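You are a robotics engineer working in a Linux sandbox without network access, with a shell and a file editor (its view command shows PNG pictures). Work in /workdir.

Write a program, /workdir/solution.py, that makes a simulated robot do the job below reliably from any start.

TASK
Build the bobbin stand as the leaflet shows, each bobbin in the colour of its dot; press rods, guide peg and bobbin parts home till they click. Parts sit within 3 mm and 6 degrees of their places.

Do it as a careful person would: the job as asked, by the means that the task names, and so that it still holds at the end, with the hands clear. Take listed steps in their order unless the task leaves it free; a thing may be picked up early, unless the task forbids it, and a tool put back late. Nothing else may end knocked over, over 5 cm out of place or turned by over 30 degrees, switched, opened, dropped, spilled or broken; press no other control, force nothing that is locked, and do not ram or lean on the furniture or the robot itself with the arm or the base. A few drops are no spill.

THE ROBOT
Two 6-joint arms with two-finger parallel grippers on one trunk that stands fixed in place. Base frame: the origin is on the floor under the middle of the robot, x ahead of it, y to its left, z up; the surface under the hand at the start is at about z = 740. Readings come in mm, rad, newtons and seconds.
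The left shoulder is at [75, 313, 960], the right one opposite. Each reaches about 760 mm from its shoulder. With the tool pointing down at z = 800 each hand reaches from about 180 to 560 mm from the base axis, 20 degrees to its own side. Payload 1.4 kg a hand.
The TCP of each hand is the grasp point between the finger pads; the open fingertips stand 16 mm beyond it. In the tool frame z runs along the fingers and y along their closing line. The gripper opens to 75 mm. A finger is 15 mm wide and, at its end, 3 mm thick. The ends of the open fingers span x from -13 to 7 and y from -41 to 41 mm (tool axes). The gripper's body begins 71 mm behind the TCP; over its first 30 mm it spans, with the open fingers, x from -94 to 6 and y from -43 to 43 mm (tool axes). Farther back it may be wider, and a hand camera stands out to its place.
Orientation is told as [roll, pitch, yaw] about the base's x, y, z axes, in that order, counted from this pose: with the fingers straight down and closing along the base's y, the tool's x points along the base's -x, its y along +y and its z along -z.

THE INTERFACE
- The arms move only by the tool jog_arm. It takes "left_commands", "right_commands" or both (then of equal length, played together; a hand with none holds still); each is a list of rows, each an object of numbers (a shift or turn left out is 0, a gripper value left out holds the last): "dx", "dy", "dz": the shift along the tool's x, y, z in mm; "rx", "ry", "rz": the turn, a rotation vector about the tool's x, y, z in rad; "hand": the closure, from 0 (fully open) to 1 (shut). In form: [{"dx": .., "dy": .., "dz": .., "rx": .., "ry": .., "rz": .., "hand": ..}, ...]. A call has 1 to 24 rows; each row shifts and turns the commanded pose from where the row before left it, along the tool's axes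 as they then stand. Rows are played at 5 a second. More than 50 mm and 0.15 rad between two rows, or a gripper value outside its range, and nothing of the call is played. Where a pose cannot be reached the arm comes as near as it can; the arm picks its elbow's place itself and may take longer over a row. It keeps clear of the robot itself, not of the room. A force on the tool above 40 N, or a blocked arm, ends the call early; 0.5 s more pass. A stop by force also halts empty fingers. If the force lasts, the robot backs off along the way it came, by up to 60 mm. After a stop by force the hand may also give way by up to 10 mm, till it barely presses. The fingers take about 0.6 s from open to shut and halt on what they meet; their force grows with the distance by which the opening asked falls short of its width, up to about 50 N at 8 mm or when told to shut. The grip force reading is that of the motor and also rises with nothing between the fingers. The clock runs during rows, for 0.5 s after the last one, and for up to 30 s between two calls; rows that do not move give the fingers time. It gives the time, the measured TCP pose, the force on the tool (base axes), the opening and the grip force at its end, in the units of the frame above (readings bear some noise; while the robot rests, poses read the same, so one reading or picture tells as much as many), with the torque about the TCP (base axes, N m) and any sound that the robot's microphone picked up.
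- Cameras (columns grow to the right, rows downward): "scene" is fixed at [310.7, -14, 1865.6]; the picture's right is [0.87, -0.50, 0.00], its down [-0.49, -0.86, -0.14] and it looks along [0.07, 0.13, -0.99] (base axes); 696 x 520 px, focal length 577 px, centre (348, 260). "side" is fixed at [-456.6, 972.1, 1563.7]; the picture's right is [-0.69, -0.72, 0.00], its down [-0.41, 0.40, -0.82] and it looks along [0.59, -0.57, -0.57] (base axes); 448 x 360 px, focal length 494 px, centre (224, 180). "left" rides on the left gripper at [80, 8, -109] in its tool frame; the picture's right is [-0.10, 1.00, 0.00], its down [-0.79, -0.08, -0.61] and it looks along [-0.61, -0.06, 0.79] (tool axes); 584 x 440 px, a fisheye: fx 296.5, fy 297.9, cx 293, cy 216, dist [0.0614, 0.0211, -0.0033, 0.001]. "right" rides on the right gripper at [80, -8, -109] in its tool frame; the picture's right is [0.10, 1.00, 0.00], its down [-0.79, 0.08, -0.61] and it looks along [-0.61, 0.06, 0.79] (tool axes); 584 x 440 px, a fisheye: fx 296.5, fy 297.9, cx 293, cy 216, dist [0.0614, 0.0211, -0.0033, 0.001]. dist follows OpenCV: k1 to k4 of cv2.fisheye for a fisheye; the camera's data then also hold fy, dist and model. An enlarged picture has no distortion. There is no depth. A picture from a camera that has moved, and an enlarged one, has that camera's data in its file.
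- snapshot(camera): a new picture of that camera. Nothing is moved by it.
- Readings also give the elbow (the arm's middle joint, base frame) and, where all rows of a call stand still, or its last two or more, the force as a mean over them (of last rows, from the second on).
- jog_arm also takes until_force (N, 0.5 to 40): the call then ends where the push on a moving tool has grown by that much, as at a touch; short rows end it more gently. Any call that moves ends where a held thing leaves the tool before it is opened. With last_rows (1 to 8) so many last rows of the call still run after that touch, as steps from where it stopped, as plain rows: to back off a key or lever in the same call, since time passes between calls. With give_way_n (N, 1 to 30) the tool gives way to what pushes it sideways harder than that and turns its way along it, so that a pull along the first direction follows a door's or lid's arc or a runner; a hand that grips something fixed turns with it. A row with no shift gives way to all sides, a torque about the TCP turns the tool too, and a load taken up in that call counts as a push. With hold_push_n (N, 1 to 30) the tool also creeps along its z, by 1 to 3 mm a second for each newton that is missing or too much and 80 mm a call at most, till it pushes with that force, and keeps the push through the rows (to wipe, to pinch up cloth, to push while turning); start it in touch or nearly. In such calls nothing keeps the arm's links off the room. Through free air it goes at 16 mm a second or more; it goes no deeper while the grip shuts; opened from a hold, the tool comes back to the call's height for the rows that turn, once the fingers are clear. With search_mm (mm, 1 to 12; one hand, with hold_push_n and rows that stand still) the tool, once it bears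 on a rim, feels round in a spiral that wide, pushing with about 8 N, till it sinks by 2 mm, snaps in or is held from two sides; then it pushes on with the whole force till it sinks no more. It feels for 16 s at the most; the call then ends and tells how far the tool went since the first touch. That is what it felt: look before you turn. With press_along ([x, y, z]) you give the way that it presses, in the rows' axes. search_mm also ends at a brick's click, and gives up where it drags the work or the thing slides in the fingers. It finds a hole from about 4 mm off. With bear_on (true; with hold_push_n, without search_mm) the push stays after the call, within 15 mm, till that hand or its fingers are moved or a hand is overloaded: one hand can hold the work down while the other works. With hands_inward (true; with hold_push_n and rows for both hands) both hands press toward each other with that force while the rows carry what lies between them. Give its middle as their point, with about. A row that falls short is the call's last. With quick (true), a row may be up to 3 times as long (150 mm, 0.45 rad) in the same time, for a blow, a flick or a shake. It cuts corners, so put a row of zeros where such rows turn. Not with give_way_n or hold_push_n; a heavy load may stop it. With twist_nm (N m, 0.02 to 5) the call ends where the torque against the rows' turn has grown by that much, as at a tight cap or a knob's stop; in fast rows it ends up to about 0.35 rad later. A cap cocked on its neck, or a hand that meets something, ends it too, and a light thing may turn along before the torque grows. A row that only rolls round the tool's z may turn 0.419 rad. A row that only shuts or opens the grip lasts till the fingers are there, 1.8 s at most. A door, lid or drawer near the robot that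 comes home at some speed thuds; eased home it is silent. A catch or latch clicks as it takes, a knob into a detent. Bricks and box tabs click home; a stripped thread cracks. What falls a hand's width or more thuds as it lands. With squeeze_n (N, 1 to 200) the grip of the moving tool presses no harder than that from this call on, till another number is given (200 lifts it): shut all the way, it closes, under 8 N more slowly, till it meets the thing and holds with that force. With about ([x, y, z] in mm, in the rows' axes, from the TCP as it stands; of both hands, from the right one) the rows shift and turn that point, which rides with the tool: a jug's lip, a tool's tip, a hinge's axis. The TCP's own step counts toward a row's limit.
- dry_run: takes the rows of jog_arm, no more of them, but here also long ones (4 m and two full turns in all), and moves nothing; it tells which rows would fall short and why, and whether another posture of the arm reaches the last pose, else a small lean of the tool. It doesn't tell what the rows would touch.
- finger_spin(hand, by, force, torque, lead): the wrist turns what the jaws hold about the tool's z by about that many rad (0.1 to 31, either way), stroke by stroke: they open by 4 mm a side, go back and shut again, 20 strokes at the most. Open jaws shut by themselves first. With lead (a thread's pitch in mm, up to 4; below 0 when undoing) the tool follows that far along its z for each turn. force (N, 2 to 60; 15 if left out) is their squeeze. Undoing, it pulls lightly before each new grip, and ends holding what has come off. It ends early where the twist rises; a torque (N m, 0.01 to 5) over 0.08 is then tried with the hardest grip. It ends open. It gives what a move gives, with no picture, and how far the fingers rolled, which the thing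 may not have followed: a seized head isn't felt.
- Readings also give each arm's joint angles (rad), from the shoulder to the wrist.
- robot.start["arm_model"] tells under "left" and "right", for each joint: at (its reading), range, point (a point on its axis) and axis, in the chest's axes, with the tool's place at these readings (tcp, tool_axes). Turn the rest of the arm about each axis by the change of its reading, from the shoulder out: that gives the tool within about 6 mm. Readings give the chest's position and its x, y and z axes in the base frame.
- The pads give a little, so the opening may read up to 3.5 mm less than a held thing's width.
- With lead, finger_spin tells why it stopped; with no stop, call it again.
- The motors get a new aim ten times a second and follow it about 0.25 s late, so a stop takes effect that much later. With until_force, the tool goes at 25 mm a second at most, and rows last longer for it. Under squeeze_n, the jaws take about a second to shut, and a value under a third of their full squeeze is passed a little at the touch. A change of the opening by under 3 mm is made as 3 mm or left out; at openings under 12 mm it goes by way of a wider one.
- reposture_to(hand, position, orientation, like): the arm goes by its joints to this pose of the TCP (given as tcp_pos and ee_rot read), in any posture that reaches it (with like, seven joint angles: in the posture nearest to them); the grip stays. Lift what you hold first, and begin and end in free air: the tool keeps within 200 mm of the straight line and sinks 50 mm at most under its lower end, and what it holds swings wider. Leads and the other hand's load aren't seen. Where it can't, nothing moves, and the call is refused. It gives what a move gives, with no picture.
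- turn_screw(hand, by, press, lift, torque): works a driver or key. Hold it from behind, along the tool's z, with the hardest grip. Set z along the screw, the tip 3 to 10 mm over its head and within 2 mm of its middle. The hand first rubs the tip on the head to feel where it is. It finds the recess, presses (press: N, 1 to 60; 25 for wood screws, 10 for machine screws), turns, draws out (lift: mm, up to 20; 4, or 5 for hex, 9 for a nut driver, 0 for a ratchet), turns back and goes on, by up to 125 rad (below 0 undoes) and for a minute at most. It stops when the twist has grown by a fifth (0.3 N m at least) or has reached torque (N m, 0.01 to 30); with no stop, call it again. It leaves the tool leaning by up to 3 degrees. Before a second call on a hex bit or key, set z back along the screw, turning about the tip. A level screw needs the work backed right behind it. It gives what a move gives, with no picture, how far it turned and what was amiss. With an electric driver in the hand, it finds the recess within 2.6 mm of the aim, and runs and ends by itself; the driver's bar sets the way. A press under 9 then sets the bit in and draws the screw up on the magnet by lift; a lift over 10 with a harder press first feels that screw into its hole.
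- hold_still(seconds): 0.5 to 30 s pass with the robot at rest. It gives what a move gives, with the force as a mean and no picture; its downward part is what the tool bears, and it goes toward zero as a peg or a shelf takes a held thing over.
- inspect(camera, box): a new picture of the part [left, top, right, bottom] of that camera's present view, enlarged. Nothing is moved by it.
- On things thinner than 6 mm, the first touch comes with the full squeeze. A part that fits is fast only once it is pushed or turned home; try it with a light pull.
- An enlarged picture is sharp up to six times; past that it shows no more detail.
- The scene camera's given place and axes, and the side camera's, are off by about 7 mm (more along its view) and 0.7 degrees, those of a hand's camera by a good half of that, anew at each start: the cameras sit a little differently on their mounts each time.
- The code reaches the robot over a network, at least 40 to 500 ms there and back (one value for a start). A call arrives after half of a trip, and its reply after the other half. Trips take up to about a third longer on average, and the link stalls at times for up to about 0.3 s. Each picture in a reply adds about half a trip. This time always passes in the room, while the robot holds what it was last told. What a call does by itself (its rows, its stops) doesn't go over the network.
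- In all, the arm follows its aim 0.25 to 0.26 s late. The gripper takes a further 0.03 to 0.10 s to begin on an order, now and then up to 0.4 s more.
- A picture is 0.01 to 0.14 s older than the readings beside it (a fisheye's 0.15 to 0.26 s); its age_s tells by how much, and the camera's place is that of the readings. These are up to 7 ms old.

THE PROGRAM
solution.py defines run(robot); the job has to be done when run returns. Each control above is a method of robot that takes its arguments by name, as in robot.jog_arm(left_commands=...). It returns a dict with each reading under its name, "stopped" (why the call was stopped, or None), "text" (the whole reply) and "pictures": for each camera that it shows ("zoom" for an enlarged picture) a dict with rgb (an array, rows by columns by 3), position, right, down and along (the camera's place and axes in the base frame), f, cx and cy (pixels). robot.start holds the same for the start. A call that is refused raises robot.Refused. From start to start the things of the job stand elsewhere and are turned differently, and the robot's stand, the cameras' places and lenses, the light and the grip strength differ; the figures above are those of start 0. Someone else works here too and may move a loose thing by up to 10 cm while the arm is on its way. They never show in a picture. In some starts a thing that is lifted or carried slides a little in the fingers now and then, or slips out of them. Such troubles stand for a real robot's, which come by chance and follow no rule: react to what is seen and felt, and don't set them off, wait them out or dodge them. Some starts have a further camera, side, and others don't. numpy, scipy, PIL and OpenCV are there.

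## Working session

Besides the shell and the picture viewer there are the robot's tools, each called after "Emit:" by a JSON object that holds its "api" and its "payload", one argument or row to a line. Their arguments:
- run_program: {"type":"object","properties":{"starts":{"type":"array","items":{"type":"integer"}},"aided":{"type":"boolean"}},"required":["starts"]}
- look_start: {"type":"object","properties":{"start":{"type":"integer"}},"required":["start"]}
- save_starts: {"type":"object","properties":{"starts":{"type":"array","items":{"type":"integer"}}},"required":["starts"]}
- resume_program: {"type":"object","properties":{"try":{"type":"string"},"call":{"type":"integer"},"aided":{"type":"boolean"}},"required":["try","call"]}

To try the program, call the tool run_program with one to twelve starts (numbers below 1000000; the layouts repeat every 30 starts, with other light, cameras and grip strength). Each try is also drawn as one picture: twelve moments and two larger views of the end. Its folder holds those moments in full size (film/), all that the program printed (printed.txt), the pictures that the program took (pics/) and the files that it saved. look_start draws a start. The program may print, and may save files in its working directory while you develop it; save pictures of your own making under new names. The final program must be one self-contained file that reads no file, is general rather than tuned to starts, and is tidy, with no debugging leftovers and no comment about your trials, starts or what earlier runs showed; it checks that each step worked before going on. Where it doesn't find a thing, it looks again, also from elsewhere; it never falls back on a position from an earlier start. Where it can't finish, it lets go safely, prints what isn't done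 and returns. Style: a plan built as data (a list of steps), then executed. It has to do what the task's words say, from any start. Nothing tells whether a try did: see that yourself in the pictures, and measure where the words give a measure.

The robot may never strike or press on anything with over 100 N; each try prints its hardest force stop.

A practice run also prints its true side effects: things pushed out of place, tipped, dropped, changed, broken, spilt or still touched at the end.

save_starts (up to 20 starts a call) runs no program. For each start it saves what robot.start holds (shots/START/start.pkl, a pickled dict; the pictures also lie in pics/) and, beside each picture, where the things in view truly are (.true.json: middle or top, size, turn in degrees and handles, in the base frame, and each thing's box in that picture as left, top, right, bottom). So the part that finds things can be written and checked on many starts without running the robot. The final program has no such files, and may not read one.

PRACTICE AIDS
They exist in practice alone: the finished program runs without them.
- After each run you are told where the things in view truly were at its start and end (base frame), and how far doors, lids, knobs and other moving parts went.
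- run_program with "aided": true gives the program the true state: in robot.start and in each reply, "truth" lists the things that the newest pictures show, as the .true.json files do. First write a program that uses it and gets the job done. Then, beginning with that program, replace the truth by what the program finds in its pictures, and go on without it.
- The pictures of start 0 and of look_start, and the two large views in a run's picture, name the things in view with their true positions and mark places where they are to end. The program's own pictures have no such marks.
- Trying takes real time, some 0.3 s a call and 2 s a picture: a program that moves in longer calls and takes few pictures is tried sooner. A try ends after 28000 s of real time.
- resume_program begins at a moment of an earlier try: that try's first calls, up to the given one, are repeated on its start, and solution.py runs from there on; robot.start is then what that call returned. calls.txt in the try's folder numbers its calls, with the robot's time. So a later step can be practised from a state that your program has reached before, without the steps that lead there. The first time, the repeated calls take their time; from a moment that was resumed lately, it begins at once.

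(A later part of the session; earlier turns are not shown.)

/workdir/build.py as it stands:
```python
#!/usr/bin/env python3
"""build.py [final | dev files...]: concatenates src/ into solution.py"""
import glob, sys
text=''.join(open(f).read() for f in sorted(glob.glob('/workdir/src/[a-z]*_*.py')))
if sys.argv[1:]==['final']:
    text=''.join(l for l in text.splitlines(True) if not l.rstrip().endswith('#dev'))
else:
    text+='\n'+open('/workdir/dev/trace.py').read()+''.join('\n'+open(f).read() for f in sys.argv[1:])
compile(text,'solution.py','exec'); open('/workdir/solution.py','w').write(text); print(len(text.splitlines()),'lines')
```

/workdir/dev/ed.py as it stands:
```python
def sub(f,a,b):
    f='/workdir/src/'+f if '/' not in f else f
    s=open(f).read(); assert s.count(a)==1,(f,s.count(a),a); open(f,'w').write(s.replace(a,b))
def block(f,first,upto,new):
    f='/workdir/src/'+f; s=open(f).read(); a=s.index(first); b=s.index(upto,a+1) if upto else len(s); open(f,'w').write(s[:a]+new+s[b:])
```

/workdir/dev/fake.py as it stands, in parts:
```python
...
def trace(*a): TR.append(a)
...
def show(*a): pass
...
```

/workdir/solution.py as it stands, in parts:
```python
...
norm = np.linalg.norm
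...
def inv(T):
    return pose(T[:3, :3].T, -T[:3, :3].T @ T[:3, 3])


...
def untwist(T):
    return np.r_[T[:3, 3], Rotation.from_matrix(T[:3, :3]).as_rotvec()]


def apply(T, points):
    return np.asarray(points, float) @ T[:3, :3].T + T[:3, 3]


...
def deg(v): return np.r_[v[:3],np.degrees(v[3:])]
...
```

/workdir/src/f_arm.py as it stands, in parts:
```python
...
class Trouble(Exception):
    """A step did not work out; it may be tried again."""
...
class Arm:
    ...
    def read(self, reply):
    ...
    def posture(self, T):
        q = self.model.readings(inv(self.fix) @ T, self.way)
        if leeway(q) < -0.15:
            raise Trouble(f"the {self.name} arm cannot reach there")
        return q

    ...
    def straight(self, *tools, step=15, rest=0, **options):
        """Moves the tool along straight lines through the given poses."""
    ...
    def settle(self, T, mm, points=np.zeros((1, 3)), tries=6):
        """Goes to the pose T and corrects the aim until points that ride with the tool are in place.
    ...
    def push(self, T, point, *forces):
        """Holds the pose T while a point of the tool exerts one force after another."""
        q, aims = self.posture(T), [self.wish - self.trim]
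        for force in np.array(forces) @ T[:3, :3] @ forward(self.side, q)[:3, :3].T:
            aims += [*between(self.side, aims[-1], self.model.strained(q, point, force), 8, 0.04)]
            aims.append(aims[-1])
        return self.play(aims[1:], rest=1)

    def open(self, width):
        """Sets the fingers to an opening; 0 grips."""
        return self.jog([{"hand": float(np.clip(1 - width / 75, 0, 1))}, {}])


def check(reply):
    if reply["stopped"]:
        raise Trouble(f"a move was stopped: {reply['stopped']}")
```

```bash
cd /workdir && cat > /tmp/e6.py <<'EOF'
exec(open('dev/ed.py').read())
block('f_arm.py','''    def settle(self''','''    def push(self''','''    def settle(self, T, mm, points=np.zeros((1, 3)), tries=6):
        """Goes to the pose T and corrects the aim until points that ride with the tool are in place.

        It takes more tries if the last one has overshot. Corrections that did not help, as when the tool touches
        something, are taken back.
        """
        offs, trim = [], self.trim
        while len(offs) < tries or len(offs) < tries + 4 and offs[-1] > min(offs) + 2:
            check(self.straight(T))
            miss = inv(self.tool) @ T
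            offs.append(norm(apply(miss, points) - points, axis=1).max())
            trace("settle", deg(untwist(miss)), offs[-1])  #dev
            if offs[-1] < mm and norm(untwist(miss)[3:]) < 0.015 * mm:
                return
            self.trim = np.clip(self.trim + 0.4 * (self.posture(T) - self.q), -0.02, 0.02)
        if offs[-1] > 0.8 * offs[0]:
            self.trim = trim
        if offs[-1] > mm + 3:
            raise Trouble(f"something is in the way of the {self.name} hand")

''')
EOF
python /tmp/e6.py && ./build.py dev/xt.py && (timeout 500 python dev/fake.py 3 > /tmp/a.txt 2>&1 & timeout 500 python dev/fake.py 6 > /tmp/b.txt 2>&1; wait); tail -3 /tmp/a.txt /tmp/b.txt | cut -c1-150; rm -rf /tmp/src_050; cp -r src /tmp/src_050; ./build.py final && awk 'length>120' solution.py | wc -l; grep -c "trace\|#dev\|show(\|checkpoint\|open(" solution.py; grep -n "trace\|#dev\|checkpoint\|PATIENCE" solution.py; head -30 solution.py; python -c "import ast;ast.parse(open('solution.py').read())"
```

```text
2593 lines
2492 lines
0
8
"""Builds the bobbin stand. Lengths are in mm, angles in rad, poses are 4x4 matrices."""
import base64
import contextlib
import copy
import functools
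import itertools
import re
from collections import namedtuple

import cv2
import numpy as np
from scipy.spatial import ConvexHull
from scipy.spatial.distance import cdist
from scipy.spatial.transform import Rotation

# ------------------------------------------------------------------ geometry

EX, EY, UP = np.eye(3)
TABLE, TRAY, PLANK_TOP = 740.0, 746.0, 770.0
norm = np.linalg.norm


def unit(v):
    v = np.asarray(v, float)
    return v / np.maximum(norm(v, axis=-1, keepdims=True), 1e-12)


def rot(vector):
    return cv2.Rodrigues(np.asarray(vector, float))[0]

tail: option used in invalid context -- 3
```

```bash
cd /workdir && cat /tmp/a.txt /tmp/b.txt | cut -c1-150 | tail; grep -n "show(\|open(" solution.py | cut -c1-100
```

```text
3 cpu 127 t 729 jogs 380 todo 0 watch 32 [-1.3 -1.   0.4] []
6 cpu 79 t 594 jogs 311 todo 0 watch 23 [-0.4  0.1  0.7] []
908:    def open(self, width):
1576:        arm.open(width)
1944:            arm.open(0)
1949:            arm.open(move.pick.opening)
2025:        arm.open(opening)
2190:            arm.open(arm.width + 14)
2195:                arm.open(0)
2465:                arm.open(75)
```

Emit:
{"api": "run_program", "payload": {
  "starts": [186,188,20,21,22,23,24,25,26,27,28,29]
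}}

```text
start 186: the program ran to its end; ended at 1498 s after 1005 calls; force stops 0; side effects: none; picture: runs/054_start186/film.png
truly, at the start (base frame, mm): bobbin stand plank middle [455.0, 113.0, 755.0], turned -125.0 degrees; orange bobbin whorl middle [247.0, 462.0, 760.0], turned 49.0 degrees; teal bobbin whorl middle [491.0, 360.0, 760.0], turned 166.0 degrees; purple bobbin whorl middle [386.0, 512.0, 760.0], turned 34.0 degrees; beech top rail middle [413.0, -222.0, 756.0], turned -89.0 degrees; white guide peg middle [489.0, -264.0, 755.0], turned 172.0 degrees; steel bobbin rod middle [510.0, -140.0, 820.0], turned -84.0 degrees; orange bobbin core middle [351.0, -218.0, 763.0], turned -139.0 degrees; orange bobbin end middle [276.0, 348.0, 761.0], turned -9.0 degrees; steel bobbin rod middle [515.0, -190.0, 820.0], turned -84.0 degrees; teal bobbin core middle [294.0, -309.0, 763.0], turned 67.0 degrees; teal bobbin end middle [488.0, 515.0, 761.0], turned 137.0 degrees; steel bobbin rod middle [521.0, -239.0, 820.0], turned -84.0 degrees; purple bobbin core middle [268.0, -223.0, 763.0], turned 14.0 degrees; purple bobbin end middle [396.0, 374.0, 762.0], turned -87.0 degrees; bobbin core tray middle [400.0, -233.0, 755.0], turned -84.0 degrees
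truly, at the end (base frame, mm): bobbin stand plank middle [455.0, 113.0, 755.0], turned -125.0 degrees; orange bobbin whorl middle [517.0, 177.0, 784.0], turned -179.0 degrees; teal bobbin whorl middle [468.0, 104.0, 784.0], turned 140.0 degrees; purple bobbin whorl middle [418.0, 32.0, 784.0], turned -9.0 degrees; beech top rail middle [468.0, 105.0, 898.0], turned -125.0 degrees; white guide peg middle [397.0, 100.0, 787.0], turned -171.0 degrees; steel bobbin rod middle [418.0, 32.0, 826.0], turned -54.0 degrees; orange bobbin core middle [517.0, 177.0, 823.0], turned 85.0 degrees; orange bobbin end middle [517.0, 177.0, 863.0], turned -92.0 degrees; steel bobbin rod middle [468.0, 104.0, 826.0], turned -64.0 degrees; teal bobbin core middle [468.0, 104.0, 823.0], turned 169.0 degrees; teal bobbin end middle [468.0, 104.0, 863.0], turned 84.0 degrees; steel bobbin rod middle [518.0, 177.0, 826.0], turned -74.0 degrees; purple bobbin core middle [418.0, 32.0, 823.0], turned -98.0 degrees; purple bobbin end middle [418.0, 32.0, 863.0], turned -104.0 degrees; bobbin core tray middle [399.0, -233.0, 755.0], turned -84.0 degrees
Trying again: the guide peg is not where it was.
Trying again: the right arm fell short.
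The bobbin stand is built.

start 188: the program ran to its end; ended at 1323 s after 937 calls; force stops 0; side effects: none; picture: runs/054_start188/film.png
truly, at the start (base frame, mm): bobbin stand plank middle [403.0, 78.0, 755.0], turned -50.0 degrees; orange bobbin whorl middle [264.0, 465.0, 760.0], turned 131.0 degrees; teal bobbin whorl middle [521.0, 316.0, 760.0], turned -111.0 degrees; purple bobbin whorl middle [375.0, 432.0, 760.0], turned -83.0 degrees; beech top rail middle [435.0, -255.0, 756.0], turned -63.0 degrees; white guide peg middle [270.0, -367.0, 755.0], turned 17.0 degrees; steel bobbin rod middle [500.0, -170.0, 820.0], turned -84.0 degrees; orange bobbin core middle [258.0, -284.0, 763.0], turned -151.0 degrees; orange bobbin end middle [302.0, 335.0, 761.0], turned 15.0 degrees; steel bobbin rod middle [505.0, -220.0, 820.0], turned -84.0 degrees; teal bobbin core middle [333.0, -273.0, 763.0], turned -44.0 degrees; teal bobbin end middle [355.0, 528.0, 756.0], turned 160.0 degrees; steel bobbin rod middle [510.0, -270.0, 820.0], turned -84.0 degrees; purple bobbin core middle [234.0, -220.0, 781.0], turned 112.0 degrees; purple bobbin end middle [419.0, 335.0, 761.0], turned 122.0 degrees; bobbin core tray middle [389.0, -263.0, 755.0], turned -84.0 degrees
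truly, at the end (base frame, mm): bobbin stand plank middle [383.0, 110.0, 755.0], turned -49.0 degrees; orange bobbin whorl middle [338.0, 187.0, 784.0], turned -32.0 degrees; teal bobbin whorl middle [395.0, 121.0, 784.0], turned 170.0 degrees; purple bobbin whorl middle [453.0, 54.0, 784.0], turned 28.0 degrees; beech top rail middle [394.0, 121.0, 898.0], turned -49.0 degrees; white guide peg middle [381.0, 51.0, 787.0], turned -143.0 degrees; steel bobbin rod middle [337.0, 187.0, 826.0], turned -20.0 degrees; orange bobbin core middle [338.0, 187.0, 823.0], turned 71.0 degrees; orange bobbin end middle [338.0, 187.0, 864.0], turned -23.0 degrees; steel bobbin rod middle [452.0, 54.0, 826.0], turned -33.0 degrees; teal bobbin core middle [395.0, 121.0, 823.0], turned -105.0 degrees; teal bobbin end middle [395.0, 121.0, 863.0], turned 70.0 degrees; steel bobbin rod middle [395.0, 121.0, 826.0], turned -39.0 degrees; purple bobbin core middle [453.0, 54.0, 823.0], turned 164.0 degrees; purple bobbin end middle [453.0, 54.0, 863.0], turned 76.0 degrees; bobbin end tray middle [380.0, 388.0, 748.0], turned -83.0 degrees
Trying again: something is in the way of the right hand.
The bobbin stand is built.

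start 20: the program ran to its end; ended at 1478 s after 990 calls; force stops 0; side effects: none; picture: runs/054_start20/film.png
truly, at the start (base frame, mm): bobbin stand plank middle [464.0, -35.0, 755.0], turned 103.0 degrees; orange bobbin whorl middle [294.0, 345.0, 760.0], turned -126.0 degrees; teal bobbin whorl middle [503.0, 188.0, 760.0], turned -66.0 degrees; purple bobbin whorl middle [382.0, 305.0, 760.0], turned 103.0 degrees; beech top rail middle [402.0, -354.0, 756.0], turned -92.0 degrees; white guide peg middle [535.0, -471.0, 762.0], turned 140.0 degrees; steel bobbin rod middle [500.0, -277.0, 820.0], turned -92.0 degrees; orange bobbin core middle [445.0, -291.0, 763.0], turned 152.0 degrees; orange bobbin end middle [215.0, 180.0, 761.0], turned -32.0 degrees; steel bobbin rod middle [498.0, -327.0, 820.0], turned -92.0 degrees; teal bobbin core middle [236.0, -367.0, 763.0], turned -23.0 degrees; teal bobbin end middle [532.0, 281.0, 761.0], turned -82.0 degrees; steel bobbin rod middle [497.0, -377.0, 820.0], turned -92.0 degrees; purple bobbin core middle [322.0, -350.0, 763.0], turned 25.0 degrees; purple bobbin end middle [387.0, 175.0, 761.0], turned -95.0 degrees; bobbin core tray middle [377.0, -353.0, 755.0], turned -92.0 degrees
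truly, at the end (base frame, mm): bobbin stand plank middle [463.0, -36.0, 755.0], turned 103.0 degrees; orange bobbin whorl middle [468.0, -125.0, 784.0], turned 147.0 degrees; teal bobbin whorl middle [447.0, -39.0, 784.0], turned -69.0 degrees; purple bobbin whorl middle [426.0, 46.0, 784.0], turned 63.0 degrees; beech top rail middle [447.0, -39.0, 898.0], turned -77.0 degrees; white guide peg middle [491.0, 16.0, 787.0], turned 172.0 degrees; steel bobbin rod middle [467.0, -125.0, 826.0], turned -67.0 degrees; orange bobbin core middle [468.0, -125.0, 823.0], turned -36.0 degrees; orange bobbin end middle [468.0, -125.0, 863.0], turned -35.0 degrees; steel bobbin rod middle [427.0, 46.0, 826.0], turned -57.0 degrees; teal bobbin core middle [447.0, -39.0, 823.0], turned -115.0 degrees; teal bobbin end middle [447.0, -39.0, 863.0], turned -116.0 degrees; steel bobbin rod middle [447.0, -40.0, 826.0], turned -38.0 degrees; purple bobbin core middle [426.0, 46.0, 823.0], turned 80.0 degrees; purple bobbin end middle [426.0, 46.0, 863.0], turned -106.0 degrees; bobbin end tray middle [377.0, 272.0, 748.0], turned -94.0 degrees
Trying again: a move was stopped: stopped in row 6 (right hand): the held thing left the tool; the commanded pose is now the measured one.
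Trying again: the right arm fell short.
Trying again: the right arm fell short.
The bobbin stand is built.

start 21: the program ran to its end; ended at 1427 s after 994 calls; force stops 0; side effects: none; picture: runs/054_start21/film.png
truly, at the start (base frame, mm): bobbin stand plank middle [420.0, 83.0, 755.0], turned 159.0 degrees; orange bobbin whorl middle [276.0, 570.0, 760.0], turned 37.0 degrees; teal bobbin whorl middle [465.0, 408.0, 760.0], turned 159.0 degrees; purple bobbin whorl middle [388.0, 566.0, 760.0], turned -172.0 degrees; beech top rail middle [410.0, -215.0, 756.0], turned -89.0 degrees; white guide peg middle [348.0, -278.0, 755.0], turned 123.0 degrees; steel bobbin rod middle [504.0, -134.0, 820.0], turned -89.0 degrees; orange bobbin core middle [463.0, -131.0, 763.0], turned -36.0 degrees; orange bobbin end middle [251.0, 453.0, 761.0], turned -14.0 degrees; steel bobbin rod middle [504.0, -184.0, 820.0], turned -89.0 degrees; teal bobbin core middle [251.0, -130.0, 763.0], turned -30.0 degrees; teal bobbin end middle [505.0, 603.0, 756.0], turned -31.0 degrees; steel bobbin rod middle [505.0, -234.0, 820.0], turned -89.0 degrees; purple bobbin core middle [320.0, -131.0, 763.0], turned -67.0 degrees; purple bobbin end middle [344.0, 396.0, 761.0], turned -36.0 degrees; bobbin core tray middle [385.0, -216.0, 755.0], turned -89.0 degrees
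truly, at the end (base frame, mm): bobbin stand plank middle [478.0, 54.0, 755.0], turned 159.0 degrees; orange bobbin whorl middle [554.0, 7.0, 784.0], turned -53.0 degrees; teal bobbin whorl middle [473.0, 39.0, 784.0], turned 38.0 degrees; purple bobbin whorl middle [390.0, 70.0, 784.0], turned 84.0 degrees; beech top rail middle [473.0, 39.0, 898.0], turned -21.0 degrees; white guide peg middle [451.0, 107.0, 787.0], turned 70.0 degrees; steel bobbin rod middle [554.0, 7.0, 826.0], turned -61.0 degrees; orange bobbin core middle [554.0, 7.0, 823.0], turned 60.0 degrees; orange bobbin end middle [554.0, 7.0, 863.0], turned -124.0 degrees; steel bobbin rod middle [390.0, 71.0, 826.0], turned -52.0 degrees; teal bobbin core middle [473.0, 39.0, 823.0], turned 83.0 degrees; teal bobbin end middle [473.0, 39.0, 863.0], turned -102.0 degrees; steel bobbin rod middle [472.0, 39.0, 826.0], turned -61.0 degrees; purple bobbin core middle [390.0, 70.0, 823.0], turned 28.0 degrees; purple bobbin end middle [390.0, 70.0, 863.0], turned -59.0 degrees; bobbin core tray middle [384.0, -216.0, 755.0], turned -89.0 degrees
Trying again: the stand is not where it was.
The bobbin stand is built.

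start 22: the program ran to its end; ended at 2130 s after 1200 calls; force stops 0; side effects: none; picture: runs/054_start22/film.png
truly, at the start (base frame, mm): bobbin stand plank middle [420.0, -18.0, 755.0], turned 5.0 degrees; orange bobbin whorl middle [269.0, 467.0, 760.0], turned -71.0 degrees; teal bobbin whorl middle [463.0, 347.0, 760.0], turned 175.0 degrees; purple bobbin whorl middle [383.0, 434.0, 760.0], turned -91.0 degrees; beech top rail middle [419.0, -256.0, 756.0], turned -83.0 degrees; white guide peg middle [357.0, -232.0, 755.0], turned -112.0 degrees; steel bobbin rod middle [487.0, -174.0, 820.0], turned -83.0 degrees; orange bobbin core middle [354.0, -179.0, 763.0], turned 24.0 degrees; orange bobbin end middle [195.0, 310.0, 756.0], turned 39.0 degrees; steel bobbin rod middle [492.0, -223.0, 820.0], turned -83.0 degrees; teal bobbin core middle [260.0, -350.0, 763.0], turned 93.0 degrees; teal bobbin end middle [514.0, 458.0, 761.0], turned 15.0 degrees; steel bobbin rod middle [498.0, -273.0, 820.0], turned -83.0 degrees; purple bobbin core middle [366.0, -339.0, 763.0], turned 54.0 degrees; purple bobbin end middle [355.0, 312.0, 761.0], turned 180.0 degrees; bobbin core tray middle [377.0, -267.0, 755.0], turned -83.0 degrees
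truly, at the end (base frame, mm): bobbin stand plank middle [419.0, -19.0, 755.0], turned 5.0 degrees; orange bobbin whorl middle [331.0, -11.0, 784.0], turned -10.0 degrees; teal bobbin whorl middle [418.0, -2.0, 784.0], turned 146.0 degrees; purple bobbin whorl middle [506.0, 6.0, 784.0], turned -105.0 degrees; beech top rail middle [418.0, -256.0, 756.0], turned -83.0 degrees; white guide peg middle [467.0, -54.0, 787.0], turned -156.0 degrees; steel bobbin rod middle [506.0, 6.0, 826.0], turned -55.0 degrees; orange bobbin core middle [331.0, -11.0, 823.0], turned 83.0 degrees; orange bobbin end middle [195.0, 310.0, 756.0], turned 39.0 degrees; steel bobbin rod middle [330.0, -11.0, 826.0], turned -25.0 degrees; teal bobbin core middle [418.0, -2.0, 823.0], turned 144.0 degrees; teal bobbin end middle [418.0, -2.0, 863.0], turned -40.0 degrees; steel bobbin rod middle [418.0, -3.0, 826.0], turned -46.0 degrees; purple bobbin core middle [506.0, 6.0, 823.0], turned -62.0 degrees; purple bobbin end middle [506.0, 6.0, 863.0], turned 123.0 degrees; bobbin core tray middle [376.0, -267.0, 755.0], turned -83.0 degrees
Trying again: the guide peg is not where it was.
Trying again: the grip on the guide peg is 0 mm wide.
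Trying again: the orange end lies otherwise than it seemed.
Trying again: there is no way to take the orange end.
Trying again: there is no way to take the orange end.
Trying again: there is no way to take the orange end.
Trying again: there is no way to take the orange end.
Trying again: there is no way to take the orange end.
Trying again: there is no way to take the orange end.
Trying again: there is no way to take the orange end.
Trying again: there is no way to take the orange end.
Trying again: there is no way to take the orange end.
Trying again: there is no way to take the orange end.
Trying again: there is no way to take the orange end.
Trying again: there is no way to take the orange end.
Trying again: there is no way to take the orange end.
Giving up: too many attempts have failed.
Not done: the orange end is not fitted.
Not done: the rail is not fitted.

start 23: the program ran to its end; ended at 2588 s after 1297 calls; force stops 0; side effects: none; picture: runs/054_start23/film.png
truly, at the start (base frame, mm): bobbin stand plank middle [357.0, 16.0, 755.0], turned 28.0 degrees; orange bobbin whorl middle [234.0, 413.0, 760.0], turned 35.0 degrees; teal bobbin whorl middle [458.0, 269.0, 760.0], turned 77.0 degrees; purple bobbin whorl middle [385.0, 325.0, 760.0], turned 77.0 degrees; beech top rail middle [369.0, -307.0, 756.0], turned -84.0 degrees; white guide peg middle [337.0, -404.0, 755.0], turned 169.0 degrees; steel bobbin rod middle [455.0, -218.0, 820.0], turned -84.0 degrees; orange bobbin core middle [281.0, -376.0, 763.0], turned -132.0 degrees; orange bobbin end middle [246.0, 277.0, 761.0], turned 118.0 degrees; steel bobbin rod middle [460.0, -267.0, 820.0], turned -84.0 degrees; teal bobbin core middle [226.0, -410.0, 763.0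], turned 52.0 degrees; teal bobbin end middle [462.0, 455.0, 756.0], turned 27.0 degrees; steel bobbin rod middle [465.0, -317.0, 820.0], turned -84.0 degrees; purple bobbin core middle [245.0, -313.0, 763.0], turned -53.0 degrees; purple bobbin end middle [345.0, 204.0, 761.0], turned 27.0 degrees; bobbin core tray middle [344.0, -309.0, 755.0], turned -84.0 degrees
truly, at the end (base frame, mm): bobbin stand plank middle [356.0, 15.0, 755.0], turned 28.0 degrees; orange bobbin whorl middle [271.0, -12.0, 784.0], turned 129.0 degrees; teal bobbin whorl middle [348.0, 29.0, 784.0], turned 39.0 degrees; purple bobbin whorl middle [425.0, 71.0, 784.0], turned 2.0 degrees; beech top rail middle [348.0, 30.0, 898.0], turned 28.0 degrees; white guide peg middle [413.0, 0.0, 787.0], turned -35.0 degrees; steel bobbin rod middle [270.0, -12.0, 826.0], turned -13.0 degrees; orange bobbin core middle [271.0, -12.0, 823.0], turned -52.0 degrees; orange bobbin end middle [271.0, -12.0, 863.0], turned 124.0 degrees; steel bobbin rod middle [426.0, 70.0, 826.0], turned -42.0 degrees; teal bobbin core middle [348.0, 29.0, 823.0], turned 130.0 degrees; teal bobbin end middle [348.0, 29.0, 863.0], turned -55.0 degrees; steel bobbin rod middle [348.0, 29.0, 826.0], turned -24.0 degrees; purple bobbin core middle [425.0, 71.0, 823.0], turned 82.0 degrees; purple bobbin end middle [425.0, 71.0, 863.0], turned 78.0 degrees; bobbin end tray middle [318.0, 321.0, 748.0], turned -93.0 degrees
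Trying again: a move was stopped: stopped in row 4 (right hand): the held thing left the tool; the commanded pose is now the measured one.
Trying again: a move was stopped: stopped in row 4 (right hand): the held thing left the tool; the commanded pose is now the measured one.
Trying again: the grip on the guide peg is 0 mm wide.
Trying again: a move was stopped: stopped in row 12 (left hand): the held thing left the tool; the commanded pose is now the measured one.
Trying again: a move was stopped: stopped in row 7 (left hand): the held thing left the tool; the commanded pose is now the measured one.
Trying again: the left arm fell short.
Trying again: the rail is not where it was.
The bobbin stand is built.

start 24: the program ran to its end; ended at 1575 s after 913 calls; force stops 0; side effects: none; picture: runs/054_start24/film.png
truly, at the start (base frame, mm): bobbin stand plank middle [445.0, 134.0, 755.0], turned 52.0 degrees; orange bobbin whorl middle [312.0, 583.0, 760.0], turned -142.0 degrees; teal bobbin whorl middle [561.0, 374.0, 760.0], turned 14.0 degrees; purple bobbin whorl middle [457.0, 569.0, 760.0], turned -163.0 degrees; beech top rail middle [444.0, -167.0, 756.0], turned -87.0 degrees; white guide peg middle [373.0, -70.0, 755.0], turned 67.0 degrees; steel bobbin rod middle [535.0, -82.0, 820.0], turned -87.0 degrees; orange bobbin core middle [485.0, -141.0, 763.0], turned 164.0 degrees; orange bobbin end middle [274.0, 368.0, 761.0], turned -90.0 degrees; steel bobbin rod middle [538.0, -132.0, 820.0], turned -87.0 degrees; teal bobbin core middle [318.0, -60.0, 781.0], turned -98.0 degrees; teal bobbin end middle [563.0, 548.0, 761.0], turned 170.0 degrees; steel bobbin rod middle [540.0, -182.0, 820.0], turned -87.0 degrees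; purple bobbin core middle [375.0, -125.0, 763.0], turned 127.0 degrees; purple bobbin end middle [451.0, 389.0, 761.0], turned 180.0 degrees; bobbin end tray middle [425.0, 477.0, 748.0], turned -91.0 degrees
truly, at the end (base frame, mm): bobbin stand plank middle [442.0, 135.0, 755.0], turned 54.0 degrees; orange bobbin whorl middle [377.0, 74.0, 784.0], turned 80.0 degrees; teal bobbin whorl middle [429.0, 145.0, 784.0], turned -25.0 degrees; purple bobbin whorl middle [481.0, 215.0, 784.0], turned 152.0 degrees; beech top rail middle [429.0, 145.0, 898.0], turned -127.0 degrees; white guide peg middle [500.0, 147.0, 787.0], turned 92.0 degrees; steel bobbin rod middle [481.0, 216.0, 826.0], turned -80.0 degrees; orange bobbin core middle [377.0, 74.0, 823.0], turned 178.0 degrees; orange bobbin end middle [377.0, 74.0, 863.0], turned 172.0 degrees; steel bobbin rod middle [429.0, 145.0, 826.0], turned -36.0 degrees; teal bobbin core middle [429.0, 145.0, 823.0], turned -70.0 degrees; teal bobbin end middle [429.0, 145.0, 863.0], turned 114.0 degrees; steel bobbin rod middle [377.0, 74.0, 826.0], turned -47.0 degrees; purple bobbin core middle [481.0, 215.0, 823.0], turned 107.0 degrees; purple bobbin end middle [481.0, 215.0, 863.0], turned -168.0 degrees; bobbin core tray middle [419.0, -168.0, 755.0], turned -87.0 degrees
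The bobbin stand is built.

start 25: the program ran to its end; ended at 1737 s after 1038 calls; force stops 0; side effects: none; picture: runs/054_start25/film.png
truly, at the start (base frame, mm): bobbin stand plank middle [473.0, -5.0, 755.0], turned 35.0 degrees; orange bobbin whorl middle [369.0, 444.0, 760.0], turned 143.0 degrees; teal bobbin whorl middle [574.0, 287.0, 760.0], turned -135.0 degrees; purple bobbin whorl middle [468.0, 376.0, 760.0], turned 127.0 degrees; beech top rail middle [457.0, -365.0, 756.0], turned -95.0 degrees; white guide peg middle [574.0, -445.0, 755.0], turned 179.0 degrees; steel bobbin rod middle [558.0, -293.0, 820.0], turned -95.0 degrees; orange bobbin core middle [412.0, -381.0, 763.0], turned -4.0 degrees; orange bobbin end middle [317.0, 304.0, 761.0], turned 77.0 degrees; steel bobbin rod middle [554.0, -343.0, 820.0], turned -95.0 degrees; teal bobbin core middle [515.0, -279.0, 762.0], turned 147.0 degrees; teal bobbin end middle [562.0, 391.0, 762.0], turned -94.0 degrees; steel bobbin rod middle [550.0, -393.0, 820.0], turned -95.0 degrees; purple bobbin core middle [407.0, -262.0, 763.0], turned -112.0 degrees; purple bobbin end middle [445.0, 263.0, 761.0], turned -55.0 degrees; bobbin end tray middle [454.0, 355.0, 748.0], turned -94.0 degrees
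truly, at the end (base frame, mm): bobbin stand plank middle [472.0, -5.0, 755.0], turned 35.0 degrees; orange bobbin whorl middle [391.0, -43.0, 784.0], turned 107.0 degrees; teal bobbin whorl middle [463.0, 8.0, 784.0], turned -147.0 degrees; purple bobbin whorl middle [535.0, 59.0, 784.0], turned 92.0 degrees; beech top rail middle [463.0, 9.0, 898.0], turned 35.0 degrees; white guide peg middle [531.0, -12.0, 787.0], turned -178.0 degrees; steel bobbin rod middle [535.0, 59.0, 826.0], turned -45.0 degrees; orange bobbin core middle [391.0, -43.0, 823.0], turned -22.0 degrees; orange bobbin end middle [390.0, -43.0, 863.0], turned -26.0 degrees; steel bobbin rod middle [463.0, 8.0, 826.0], turned -65.0 degrees; teal bobbin core middle [463.0, 8.0, 823.0], turned 124.0 degrees; teal bobbin end middle [463.0, 8.0, 863.0], turned -141.0 degrees; steel bobbin rod middle [391.0, -43.0, 826.0], turned -55.0 degrees; purple bobbin core middle [535.0, 59.0, 823.0], turned 144.0 degrees; purple bobbin end middle [535.0, 59.0, 863.0], turned -39.0 degrees; bobbin core tray middle [431.0, -363.0, 755.0], turned -95.0 degrees
Trying again: the rod is not where it was.
Trying again: the rail is not where it was.
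The bobbin stand is built.

start 26: the program ran to its end; ended at 1603 s after 918 calls; force stops 0; side effects: none; picture: runs/054_start26/film.png
truly, at the start (base frame, mm): bobbin stand plank middle [365.0, -30.0, 755.0], turned -18.0 degrees; orange bobbin whorl middle [253.0, 406.0, 760.0], turned -96.0 degrees; teal bobbin whorl middle [447.0, 224.0, 760.0], turned -142.0 degrees; purple bobbin whorl middle [353.0, 383.0, 760.0], turned 121.0 degrees; beech top rail middle [347.0, -369.0, 756.0], turned -95.0 degrees; white guide peg middle [441.0, -491.0, 759.0], turned 61.0 degrees; steel bobbin rod middle [448.0, -297.0, 820.0], turned -95.0 degrees; orange bobbin core middle [404.0, -286.0, 763.0], turned -65.0 degrees; orange bobbin end middle [217.0, 210.0, 756.0], turned -122.0 degrees; steel bobbin rod middle [444.0, -347.0, 820.0], turned -95.0 degrees; teal bobbin core middle [390.0, -450.0, 763.0], turned -3.0 degrees; teal bobbin end middle [447.0, 412.0, 761.0], turned 176.0 degrees; steel bobbin rod middle [440.0, -397.0, 820.0], turned -95.0 degrees; purple bobbin core middle [196.0, -384.0, 763.0], turned 81.0 degrees; purple bobbin end middle [341.0, 252.0, 761.0], turned 149.0 degrees; bobbin end tray middle [333.0, 337.0, 748.0], turned -98.0 degrees
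truly, at the end (base frame, mm): bobbin stand plank middle [364.0, -30.0, 755.0], turned -18.0 degrees; orange bobbin whorl middle [286.0, 12.0, 784.0], turned -65.0 degrees; teal bobbin whorl middle [370.0, -15.0, 784.0], turned -159.0 degrees; purple bobbin whorl middle [453.0, -42.0, 784.0], turned 95.0 degrees; beech top rail middle [369.0, -16.0, 898.0], turned -18.0 degrees; white guide peg middle [394.0, -82.0, 787.0], turned -137.0 degrees; steel bobbin rod middle [453.0, -43.0, 826.0], turned -58.0 degrees; orange bobbin core middle [286.0, 12.0, 823.0], turned 115.0 degrees; orange bobbin end middle [286.0, 12.0, 863.0], turned -150.0 degrees; steel bobbin rod middle [286.0, 12.0, 826.0], turned -19.0 degrees; teal bobbin core middle [370.0, -15.0, 823.0], turned -73.0 degrees; teal bobbin end middle [370.0, -15.0, 863.0], turned 112.0 degrees; steel bobbin rod middle [369.0, -15.0, 826.0], turned -48.0 degrees; purple bobbin core middle [453.0, -42.0, 823.0], turned -152.0 degrees; purple bobbin end middle [453.0, -42.0, 863.0], turned 121.0 degrees; bobbin end tray middle [333.0, 337.0, 748.0], turned -98.0 degrees
The bobbin stand is built.

start 27: the program ran to its end; ended at 1697 s after 1013 calls; force stops 0; side effects: none; picture: runs/054_start27/film.png
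truly, at the start (base frame, mm): bobbin stand plank middle [483.0, 106.0, 755.0], turned 110.0 degrees; orange bobbin whorl middle [361.0, 509.0, 760.0], turned -87.0 degrees; teal bobbin whorl middle [590.0, 415.0, 760.0], turned -153.0 degrees; purple bobbin whorl middle [450.0, 538.0, 760.0], turned -121.0 degrees; beech top rail middle [501.0, -213.0, 756.0], turned -82.0 degrees; white guide peg middle [353.0, -111.0, 761.0], turned -34.0 degrees; steel bobbin rod middle [584.0, -121.0, 820.0], turned -82.0 degrees; orange bobbin core middle [373.0, -236.0, 762.0], turned -135.0 degrees; orange bobbin end middle [339.0, 406.0, 761.0], turned -145.0 degrees; steel bobbin rod middle [591.0, -170.0, 820.0], turned -82.0 degrees; teal bobbin core middle [462.0, -288.0, 763.0], turned 82.0 degrees; teal bobbin end middle [568.0, 516.0, 761.0], turned 160.0 degrees; steel bobbin rod middle [598.0, -220.0, 820.0], turned -82.0 degrees; purple bobbin core middle [351.0, -182.0, 763.0], turned -37.0 degrees; purple bobbin end middle [474.0, 398.0, 761.0], turned 131.0 degrees; bobbin end tray middle [473.0, 437.0, 748.0], turned -86.0 degrees
truly, at the end (base frame, mm): bobbin stand plank middle [483.0, 106.0, 755.0], turned 110.0 degrees; orange bobbin whorl middle [499.0, 18.0, 784.0], turned 164.0 degrees; teal bobbin whorl middle [468.0, 100.0, 784.0], turned 139.0 degrees; purple bobbin whorl middle [438.0, 182.0, 784.0], turned 40.0 degrees; beech top rail middle [468.0, 100.0, 898.0], turned -70.0 degrees; white guide peg middle [505.0, 161.0, 787.0], turned 120.0 degrees; steel bobbin rod middle [438.0, 183.0, 826.0], turned -30.0 degrees; orange bobbin core middle [499.0, 18.0, 823.0], turned -118.0 degrees; orange bobbin end middle [499.0, 18.0, 863.0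], turned 146.0 degrees; steel bobbin rod middle [498.0, 18.0, 826.0], turned -59.0 degrees; teal bobbin core middle [468.0, 100.0, 823.0], turned 94.0 degrees; teal bobbin end middle [468.0, 100.0, 863.0], turned 180.0 degrees; steel bobbin rod middle [468.0, 100.0, 826.0], turned -50.0 degrees; purple bobbin core middle [438.0, 182.0, 823.0], turned 86.0 degrees; purple bobbin end middle [438.0, 182.0, 863.0], turned 80.0 degrees; bobbin end tray middle [473.0, 437.0, 748.0], turned -86.0 degrees
Trying again: the teal end is not where it was.
The bobbin stand is built.

start 28: the program ran to its end; ended at 1664 s after 1000 calls; force stops 0; side effects: none; picture: runs/054_start28/film.png
truly, at the start (base frame, mm): bobbin stand plank middle [469.0, 130.0, 755.0], turned -86.0 degrees; orange bobbin whorl middle [318.0, 568.0, 760.0], turned 43.0 degrees; teal bobbin whorl middle [535.0, 450.0, 760.0], turned 80.0 degrees; purple bobbin whorl middle [403.0, 547.0, 760.0], turned -94.0 degrees; beech top rail middle [426.0, -179.0, 756.0], turned -87.0 degrees; white guide peg middle [204.0, -104.0, 749.0], turned -180.0 degrees; steel bobbin rod middle [517.0, -94.0, 820.0], turned -87.0 degrees; orange bobbin core middle [474.0, -73.0, 762.0], turned -86.0 degrees; orange bobbin end middle [240.0, 470.0, 761.0], turned -26.0 degrees; steel bobbin rod middle [519.0, -144.0, 820.0], turned -87.0 degrees; teal bobbin core middle [268.0, -271.0, 763.0], turned 175.0 degrees; teal bobbin end middle [541.0, 586.0, 761.0], turned 37.0 degrees; steel bobbin rod middle [522.0, -194.0, 820.0], turned -87.0 degrees; purple bobbin core middle [382.0, -272.0, 763.0], turned 67.0 degrees; purple bobbin end middle [334.0, 423.0, 761.0], turned 165.0 degrees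; bobbin core tray middle [401.0, -180.0, 755.0], turned -87.0 degrees
truly, at the end (base frame, mm): bobbin stand plank middle [467.0, 130.0, 755.0], turned -86.0 degrees; orange bobbin whorl middle [476.0, 220.0, 784.0], turned 155.0 degrees; teal bobbin whorl middle [483.0, 131.0, 784.0], turned 26.0 degrees; purple bobbin whorl middle [489.0, 44.0, 784.0], turned -138.0 degrees; beech top rail middle [482.0, 132.0, 898.0], turned -86.0 degrees; white guide peg middle [431.0, 83.0, 787.0], turned 18.0 degrees; steel bobbin rod middle [476.0, 219.0, 826.0], turned -67.0 degrees; orange bobbin core middle [476.0, 220.0, 823.0], turned 91.0 degrees; orange bobbin end middle [476.0, 220.0, 863.0], turned -94.0 degrees; steel bobbin rod middle [483.0, 132.0, 826.0], turned -65.0 degrees; teal bobbin core middle [483.0, 131.0, 823.0], turned -116.0 degrees; teal bobbin end middle [483.0, 131.0, 863.0], turned -21.0 degrees; steel bobbin rod middle [490.0, 44.0, 826.0], turned -76.0 degrees; purple bobbin core middle [489.0, 44.0, 823.0], turned -148.0 degrees; purple bobbin end middle [489.0, 44.0, 863.0], turned 118.0 degrees; bobbin core tray middle [400.0, -180.0, 755.0], turned -87.0 degrees
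The bobbin stand is built.

start 29: the program ran to its end; ended at 1410 s after 935 calls; force stops 0; side effects: none; picture: runs/054_start29/film.png
truly, at the start (base frame, mm): bobbin stand plank middle [445.0, 6.0, 755.0], turned 138.0 degrees; orange bobbin whorl middle [261.0, 392.0, 760.0], turned 85.0 degrees; teal bobbin whorl middle [515.0, 287.0, 760.0], turned 175.0 degrees; purple bobbin whorl middle [382.0, 421.0, 760.0], turned 36.0 degrees; beech top rail middle [421.0, -342.0, 756.0], turned -82.0 degrees; white guide peg middle [474.0, -373.0, 755.0], turned 145.0 degrees; steel bobbin rod middle [503.0, -250.0, 820.0], turned -82.0 degrees; orange bobbin core middle [332.0, -447.0, 763.0], turned -99.0 degrees; orange bobbin end middle [316.0, 199.0, 761.0], turned -59.0 degrees; steel bobbin rod middle [510.0, -299.0, 820.0], turned -82.0 degrees; teal bobbin core middle [271.0, -337.0, 763.0], turned -6.0 degrees; teal bobbin end middle [545.0, 390.0, 761.0], turned 53.0 degrees; steel bobbin rod middle [517.0, -348.0, 820.0], turned -82.0 degrees; purple bobbin core middle [353.0, -363.0, 763.0], turned 174.0 degrees; purple bobbin end middle [408.0, 289.0, 761.0], turned 24.0 degrees; bobbin core tray middle [396.0, -346.0, 755.0], turned -82.0 degrees
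truly, at the end (base frame, mm): bobbin stand plank middle [444.0, 5.0, 755.0], turned 137.0 degrees; orange bobbin whorl middle [498.0, -66.0, 784.0], turned -15.0 degrees; teal bobbin whorl middle [434.0, -7.0, 784.0], turned 169.0 degrees; purple bobbin whorl middle [368.0, 53.0, 784.0], turned -73.0 degrees; beech top rail middle [433.0, -7.0, 898.0], turned -42.0 degrees; white guide peg middle [439.0, 65.0, 787.0], turned 50.0 degrees; steel bobbin rod middle [498.0, -66.0, 826.0], turned -62.0 degrees; orange bobbin core middle [498.0, -66.0, 823.0], turned -177.0 degrees; orange bobbin end middle [498.0, -66.0, 863.0], turned -87.0 degrees; steel bobbin rod middle [433.0, -6.0, 826.0], turned -42.0 degrees; teal bobbin core middle [434.0, -7.0, 823.0], turned 124.0 degrees; teal bobbin end middle [434.0, -7.0, 863.0], turned 29.0 degrees; steel bobbin rod middle [369.0, 53.0, 826.0], turned -22.0 degrees; purple bobbin core middle [368.0, 53.0, 823.0], turned -73.0 degrees; purple bobbin end middle [368.0, 53.0, 863.0], turned 11.0 degrees; bobbin end tray middle [395.0, 318.0, 748.0], turned -87.0 degrees
The bobbin stand is built.
```

```bash
cd /workdir && cp solution.py /workdir/dev/final_054.py && rm -rf dev/src_054 && cp -r src dev/src_054
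ls runs/054_start22/film | head -20
```

```text
00_0s.png
01_72s.png
02_208s.png
03_458s.png
04_628s.png
05_858s.png
06_1146s.png
07_1425s.png
08_1471s.png
09_1687s.png
10_1904s.png
11_2130s.png
```

View /workdir/runs/054_start22/film.png

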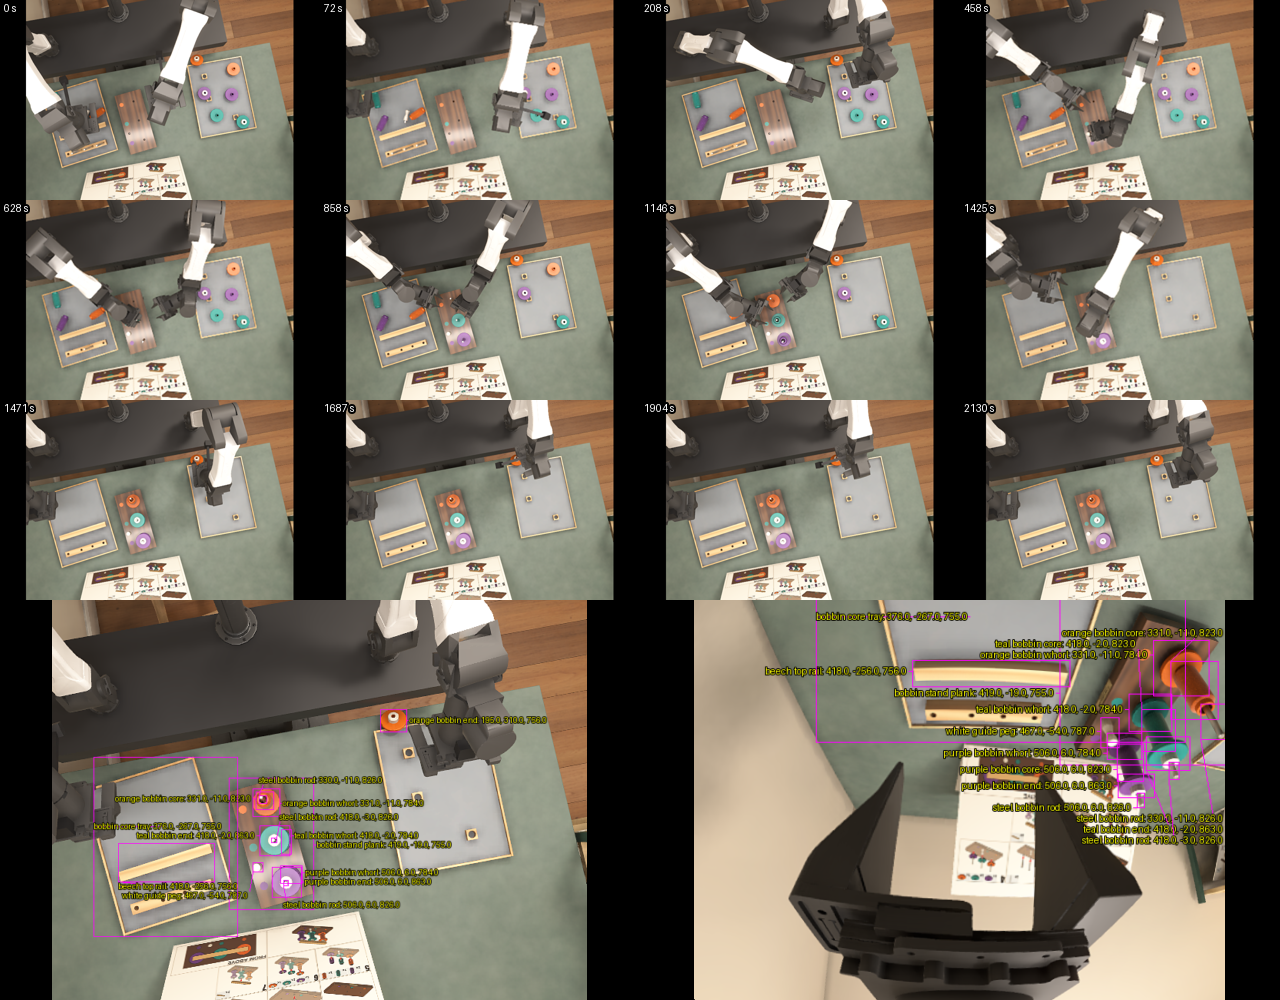

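Emit:
{"api": "save_starts", "payload": {
  "starts": [20,21,22,23,24,25,26,27,28,29]
}}

```text
shots/20: start.pkl, pics/000_scene.true.json, pics/000_right.true.json, pics/000_left.true.json, pics/000_side.true.json
shots/21: start.pkl, pics/000_scene.true.json, pics/000_right.true.json, pics/000_left.true.json, pics/000_side.true.json
shots/22: start.pkl, pics/000_scene.true.json, pics/000_right.true.json, pics/000_left.true.json, pics/000_side.true.json
shots/23: start.pkl, pics/000_scene.true.json, pics/000_right.true.json, pics/000_left.true.json, pics/000_side.true.json
shots/24: start.pkl, pics/000_scene.true.json, pics/000_right.true.json, pics/000_left.true.json, pics/000_side.true.json
shots/25: start.pkl, pics/000_scene.true.json, pics/000_right.true.json, pics/000_left.true.json, pics/000_side.true.json
shots/26: start.pkl, pics/000_scene.true.json, pics/000_right.true.json, pics/000_left.true.json, pics/000_side.true.json
shots/27: start.pkl, pics/000_scene.true.json, pics/000_right.true.json, pics/000_left.true.json, pics/000_side.true.json
shots/28: start.pkl, pics/000_scene.true.json, pics/000_right.true.json, pics/000_left.true.json, pics/000_side.true.json
shots/29: start.pkl, pics/000_scene.true.json, pics/000_right.true.json, pics/000_left.true.json, pics/000_side.true.json
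```

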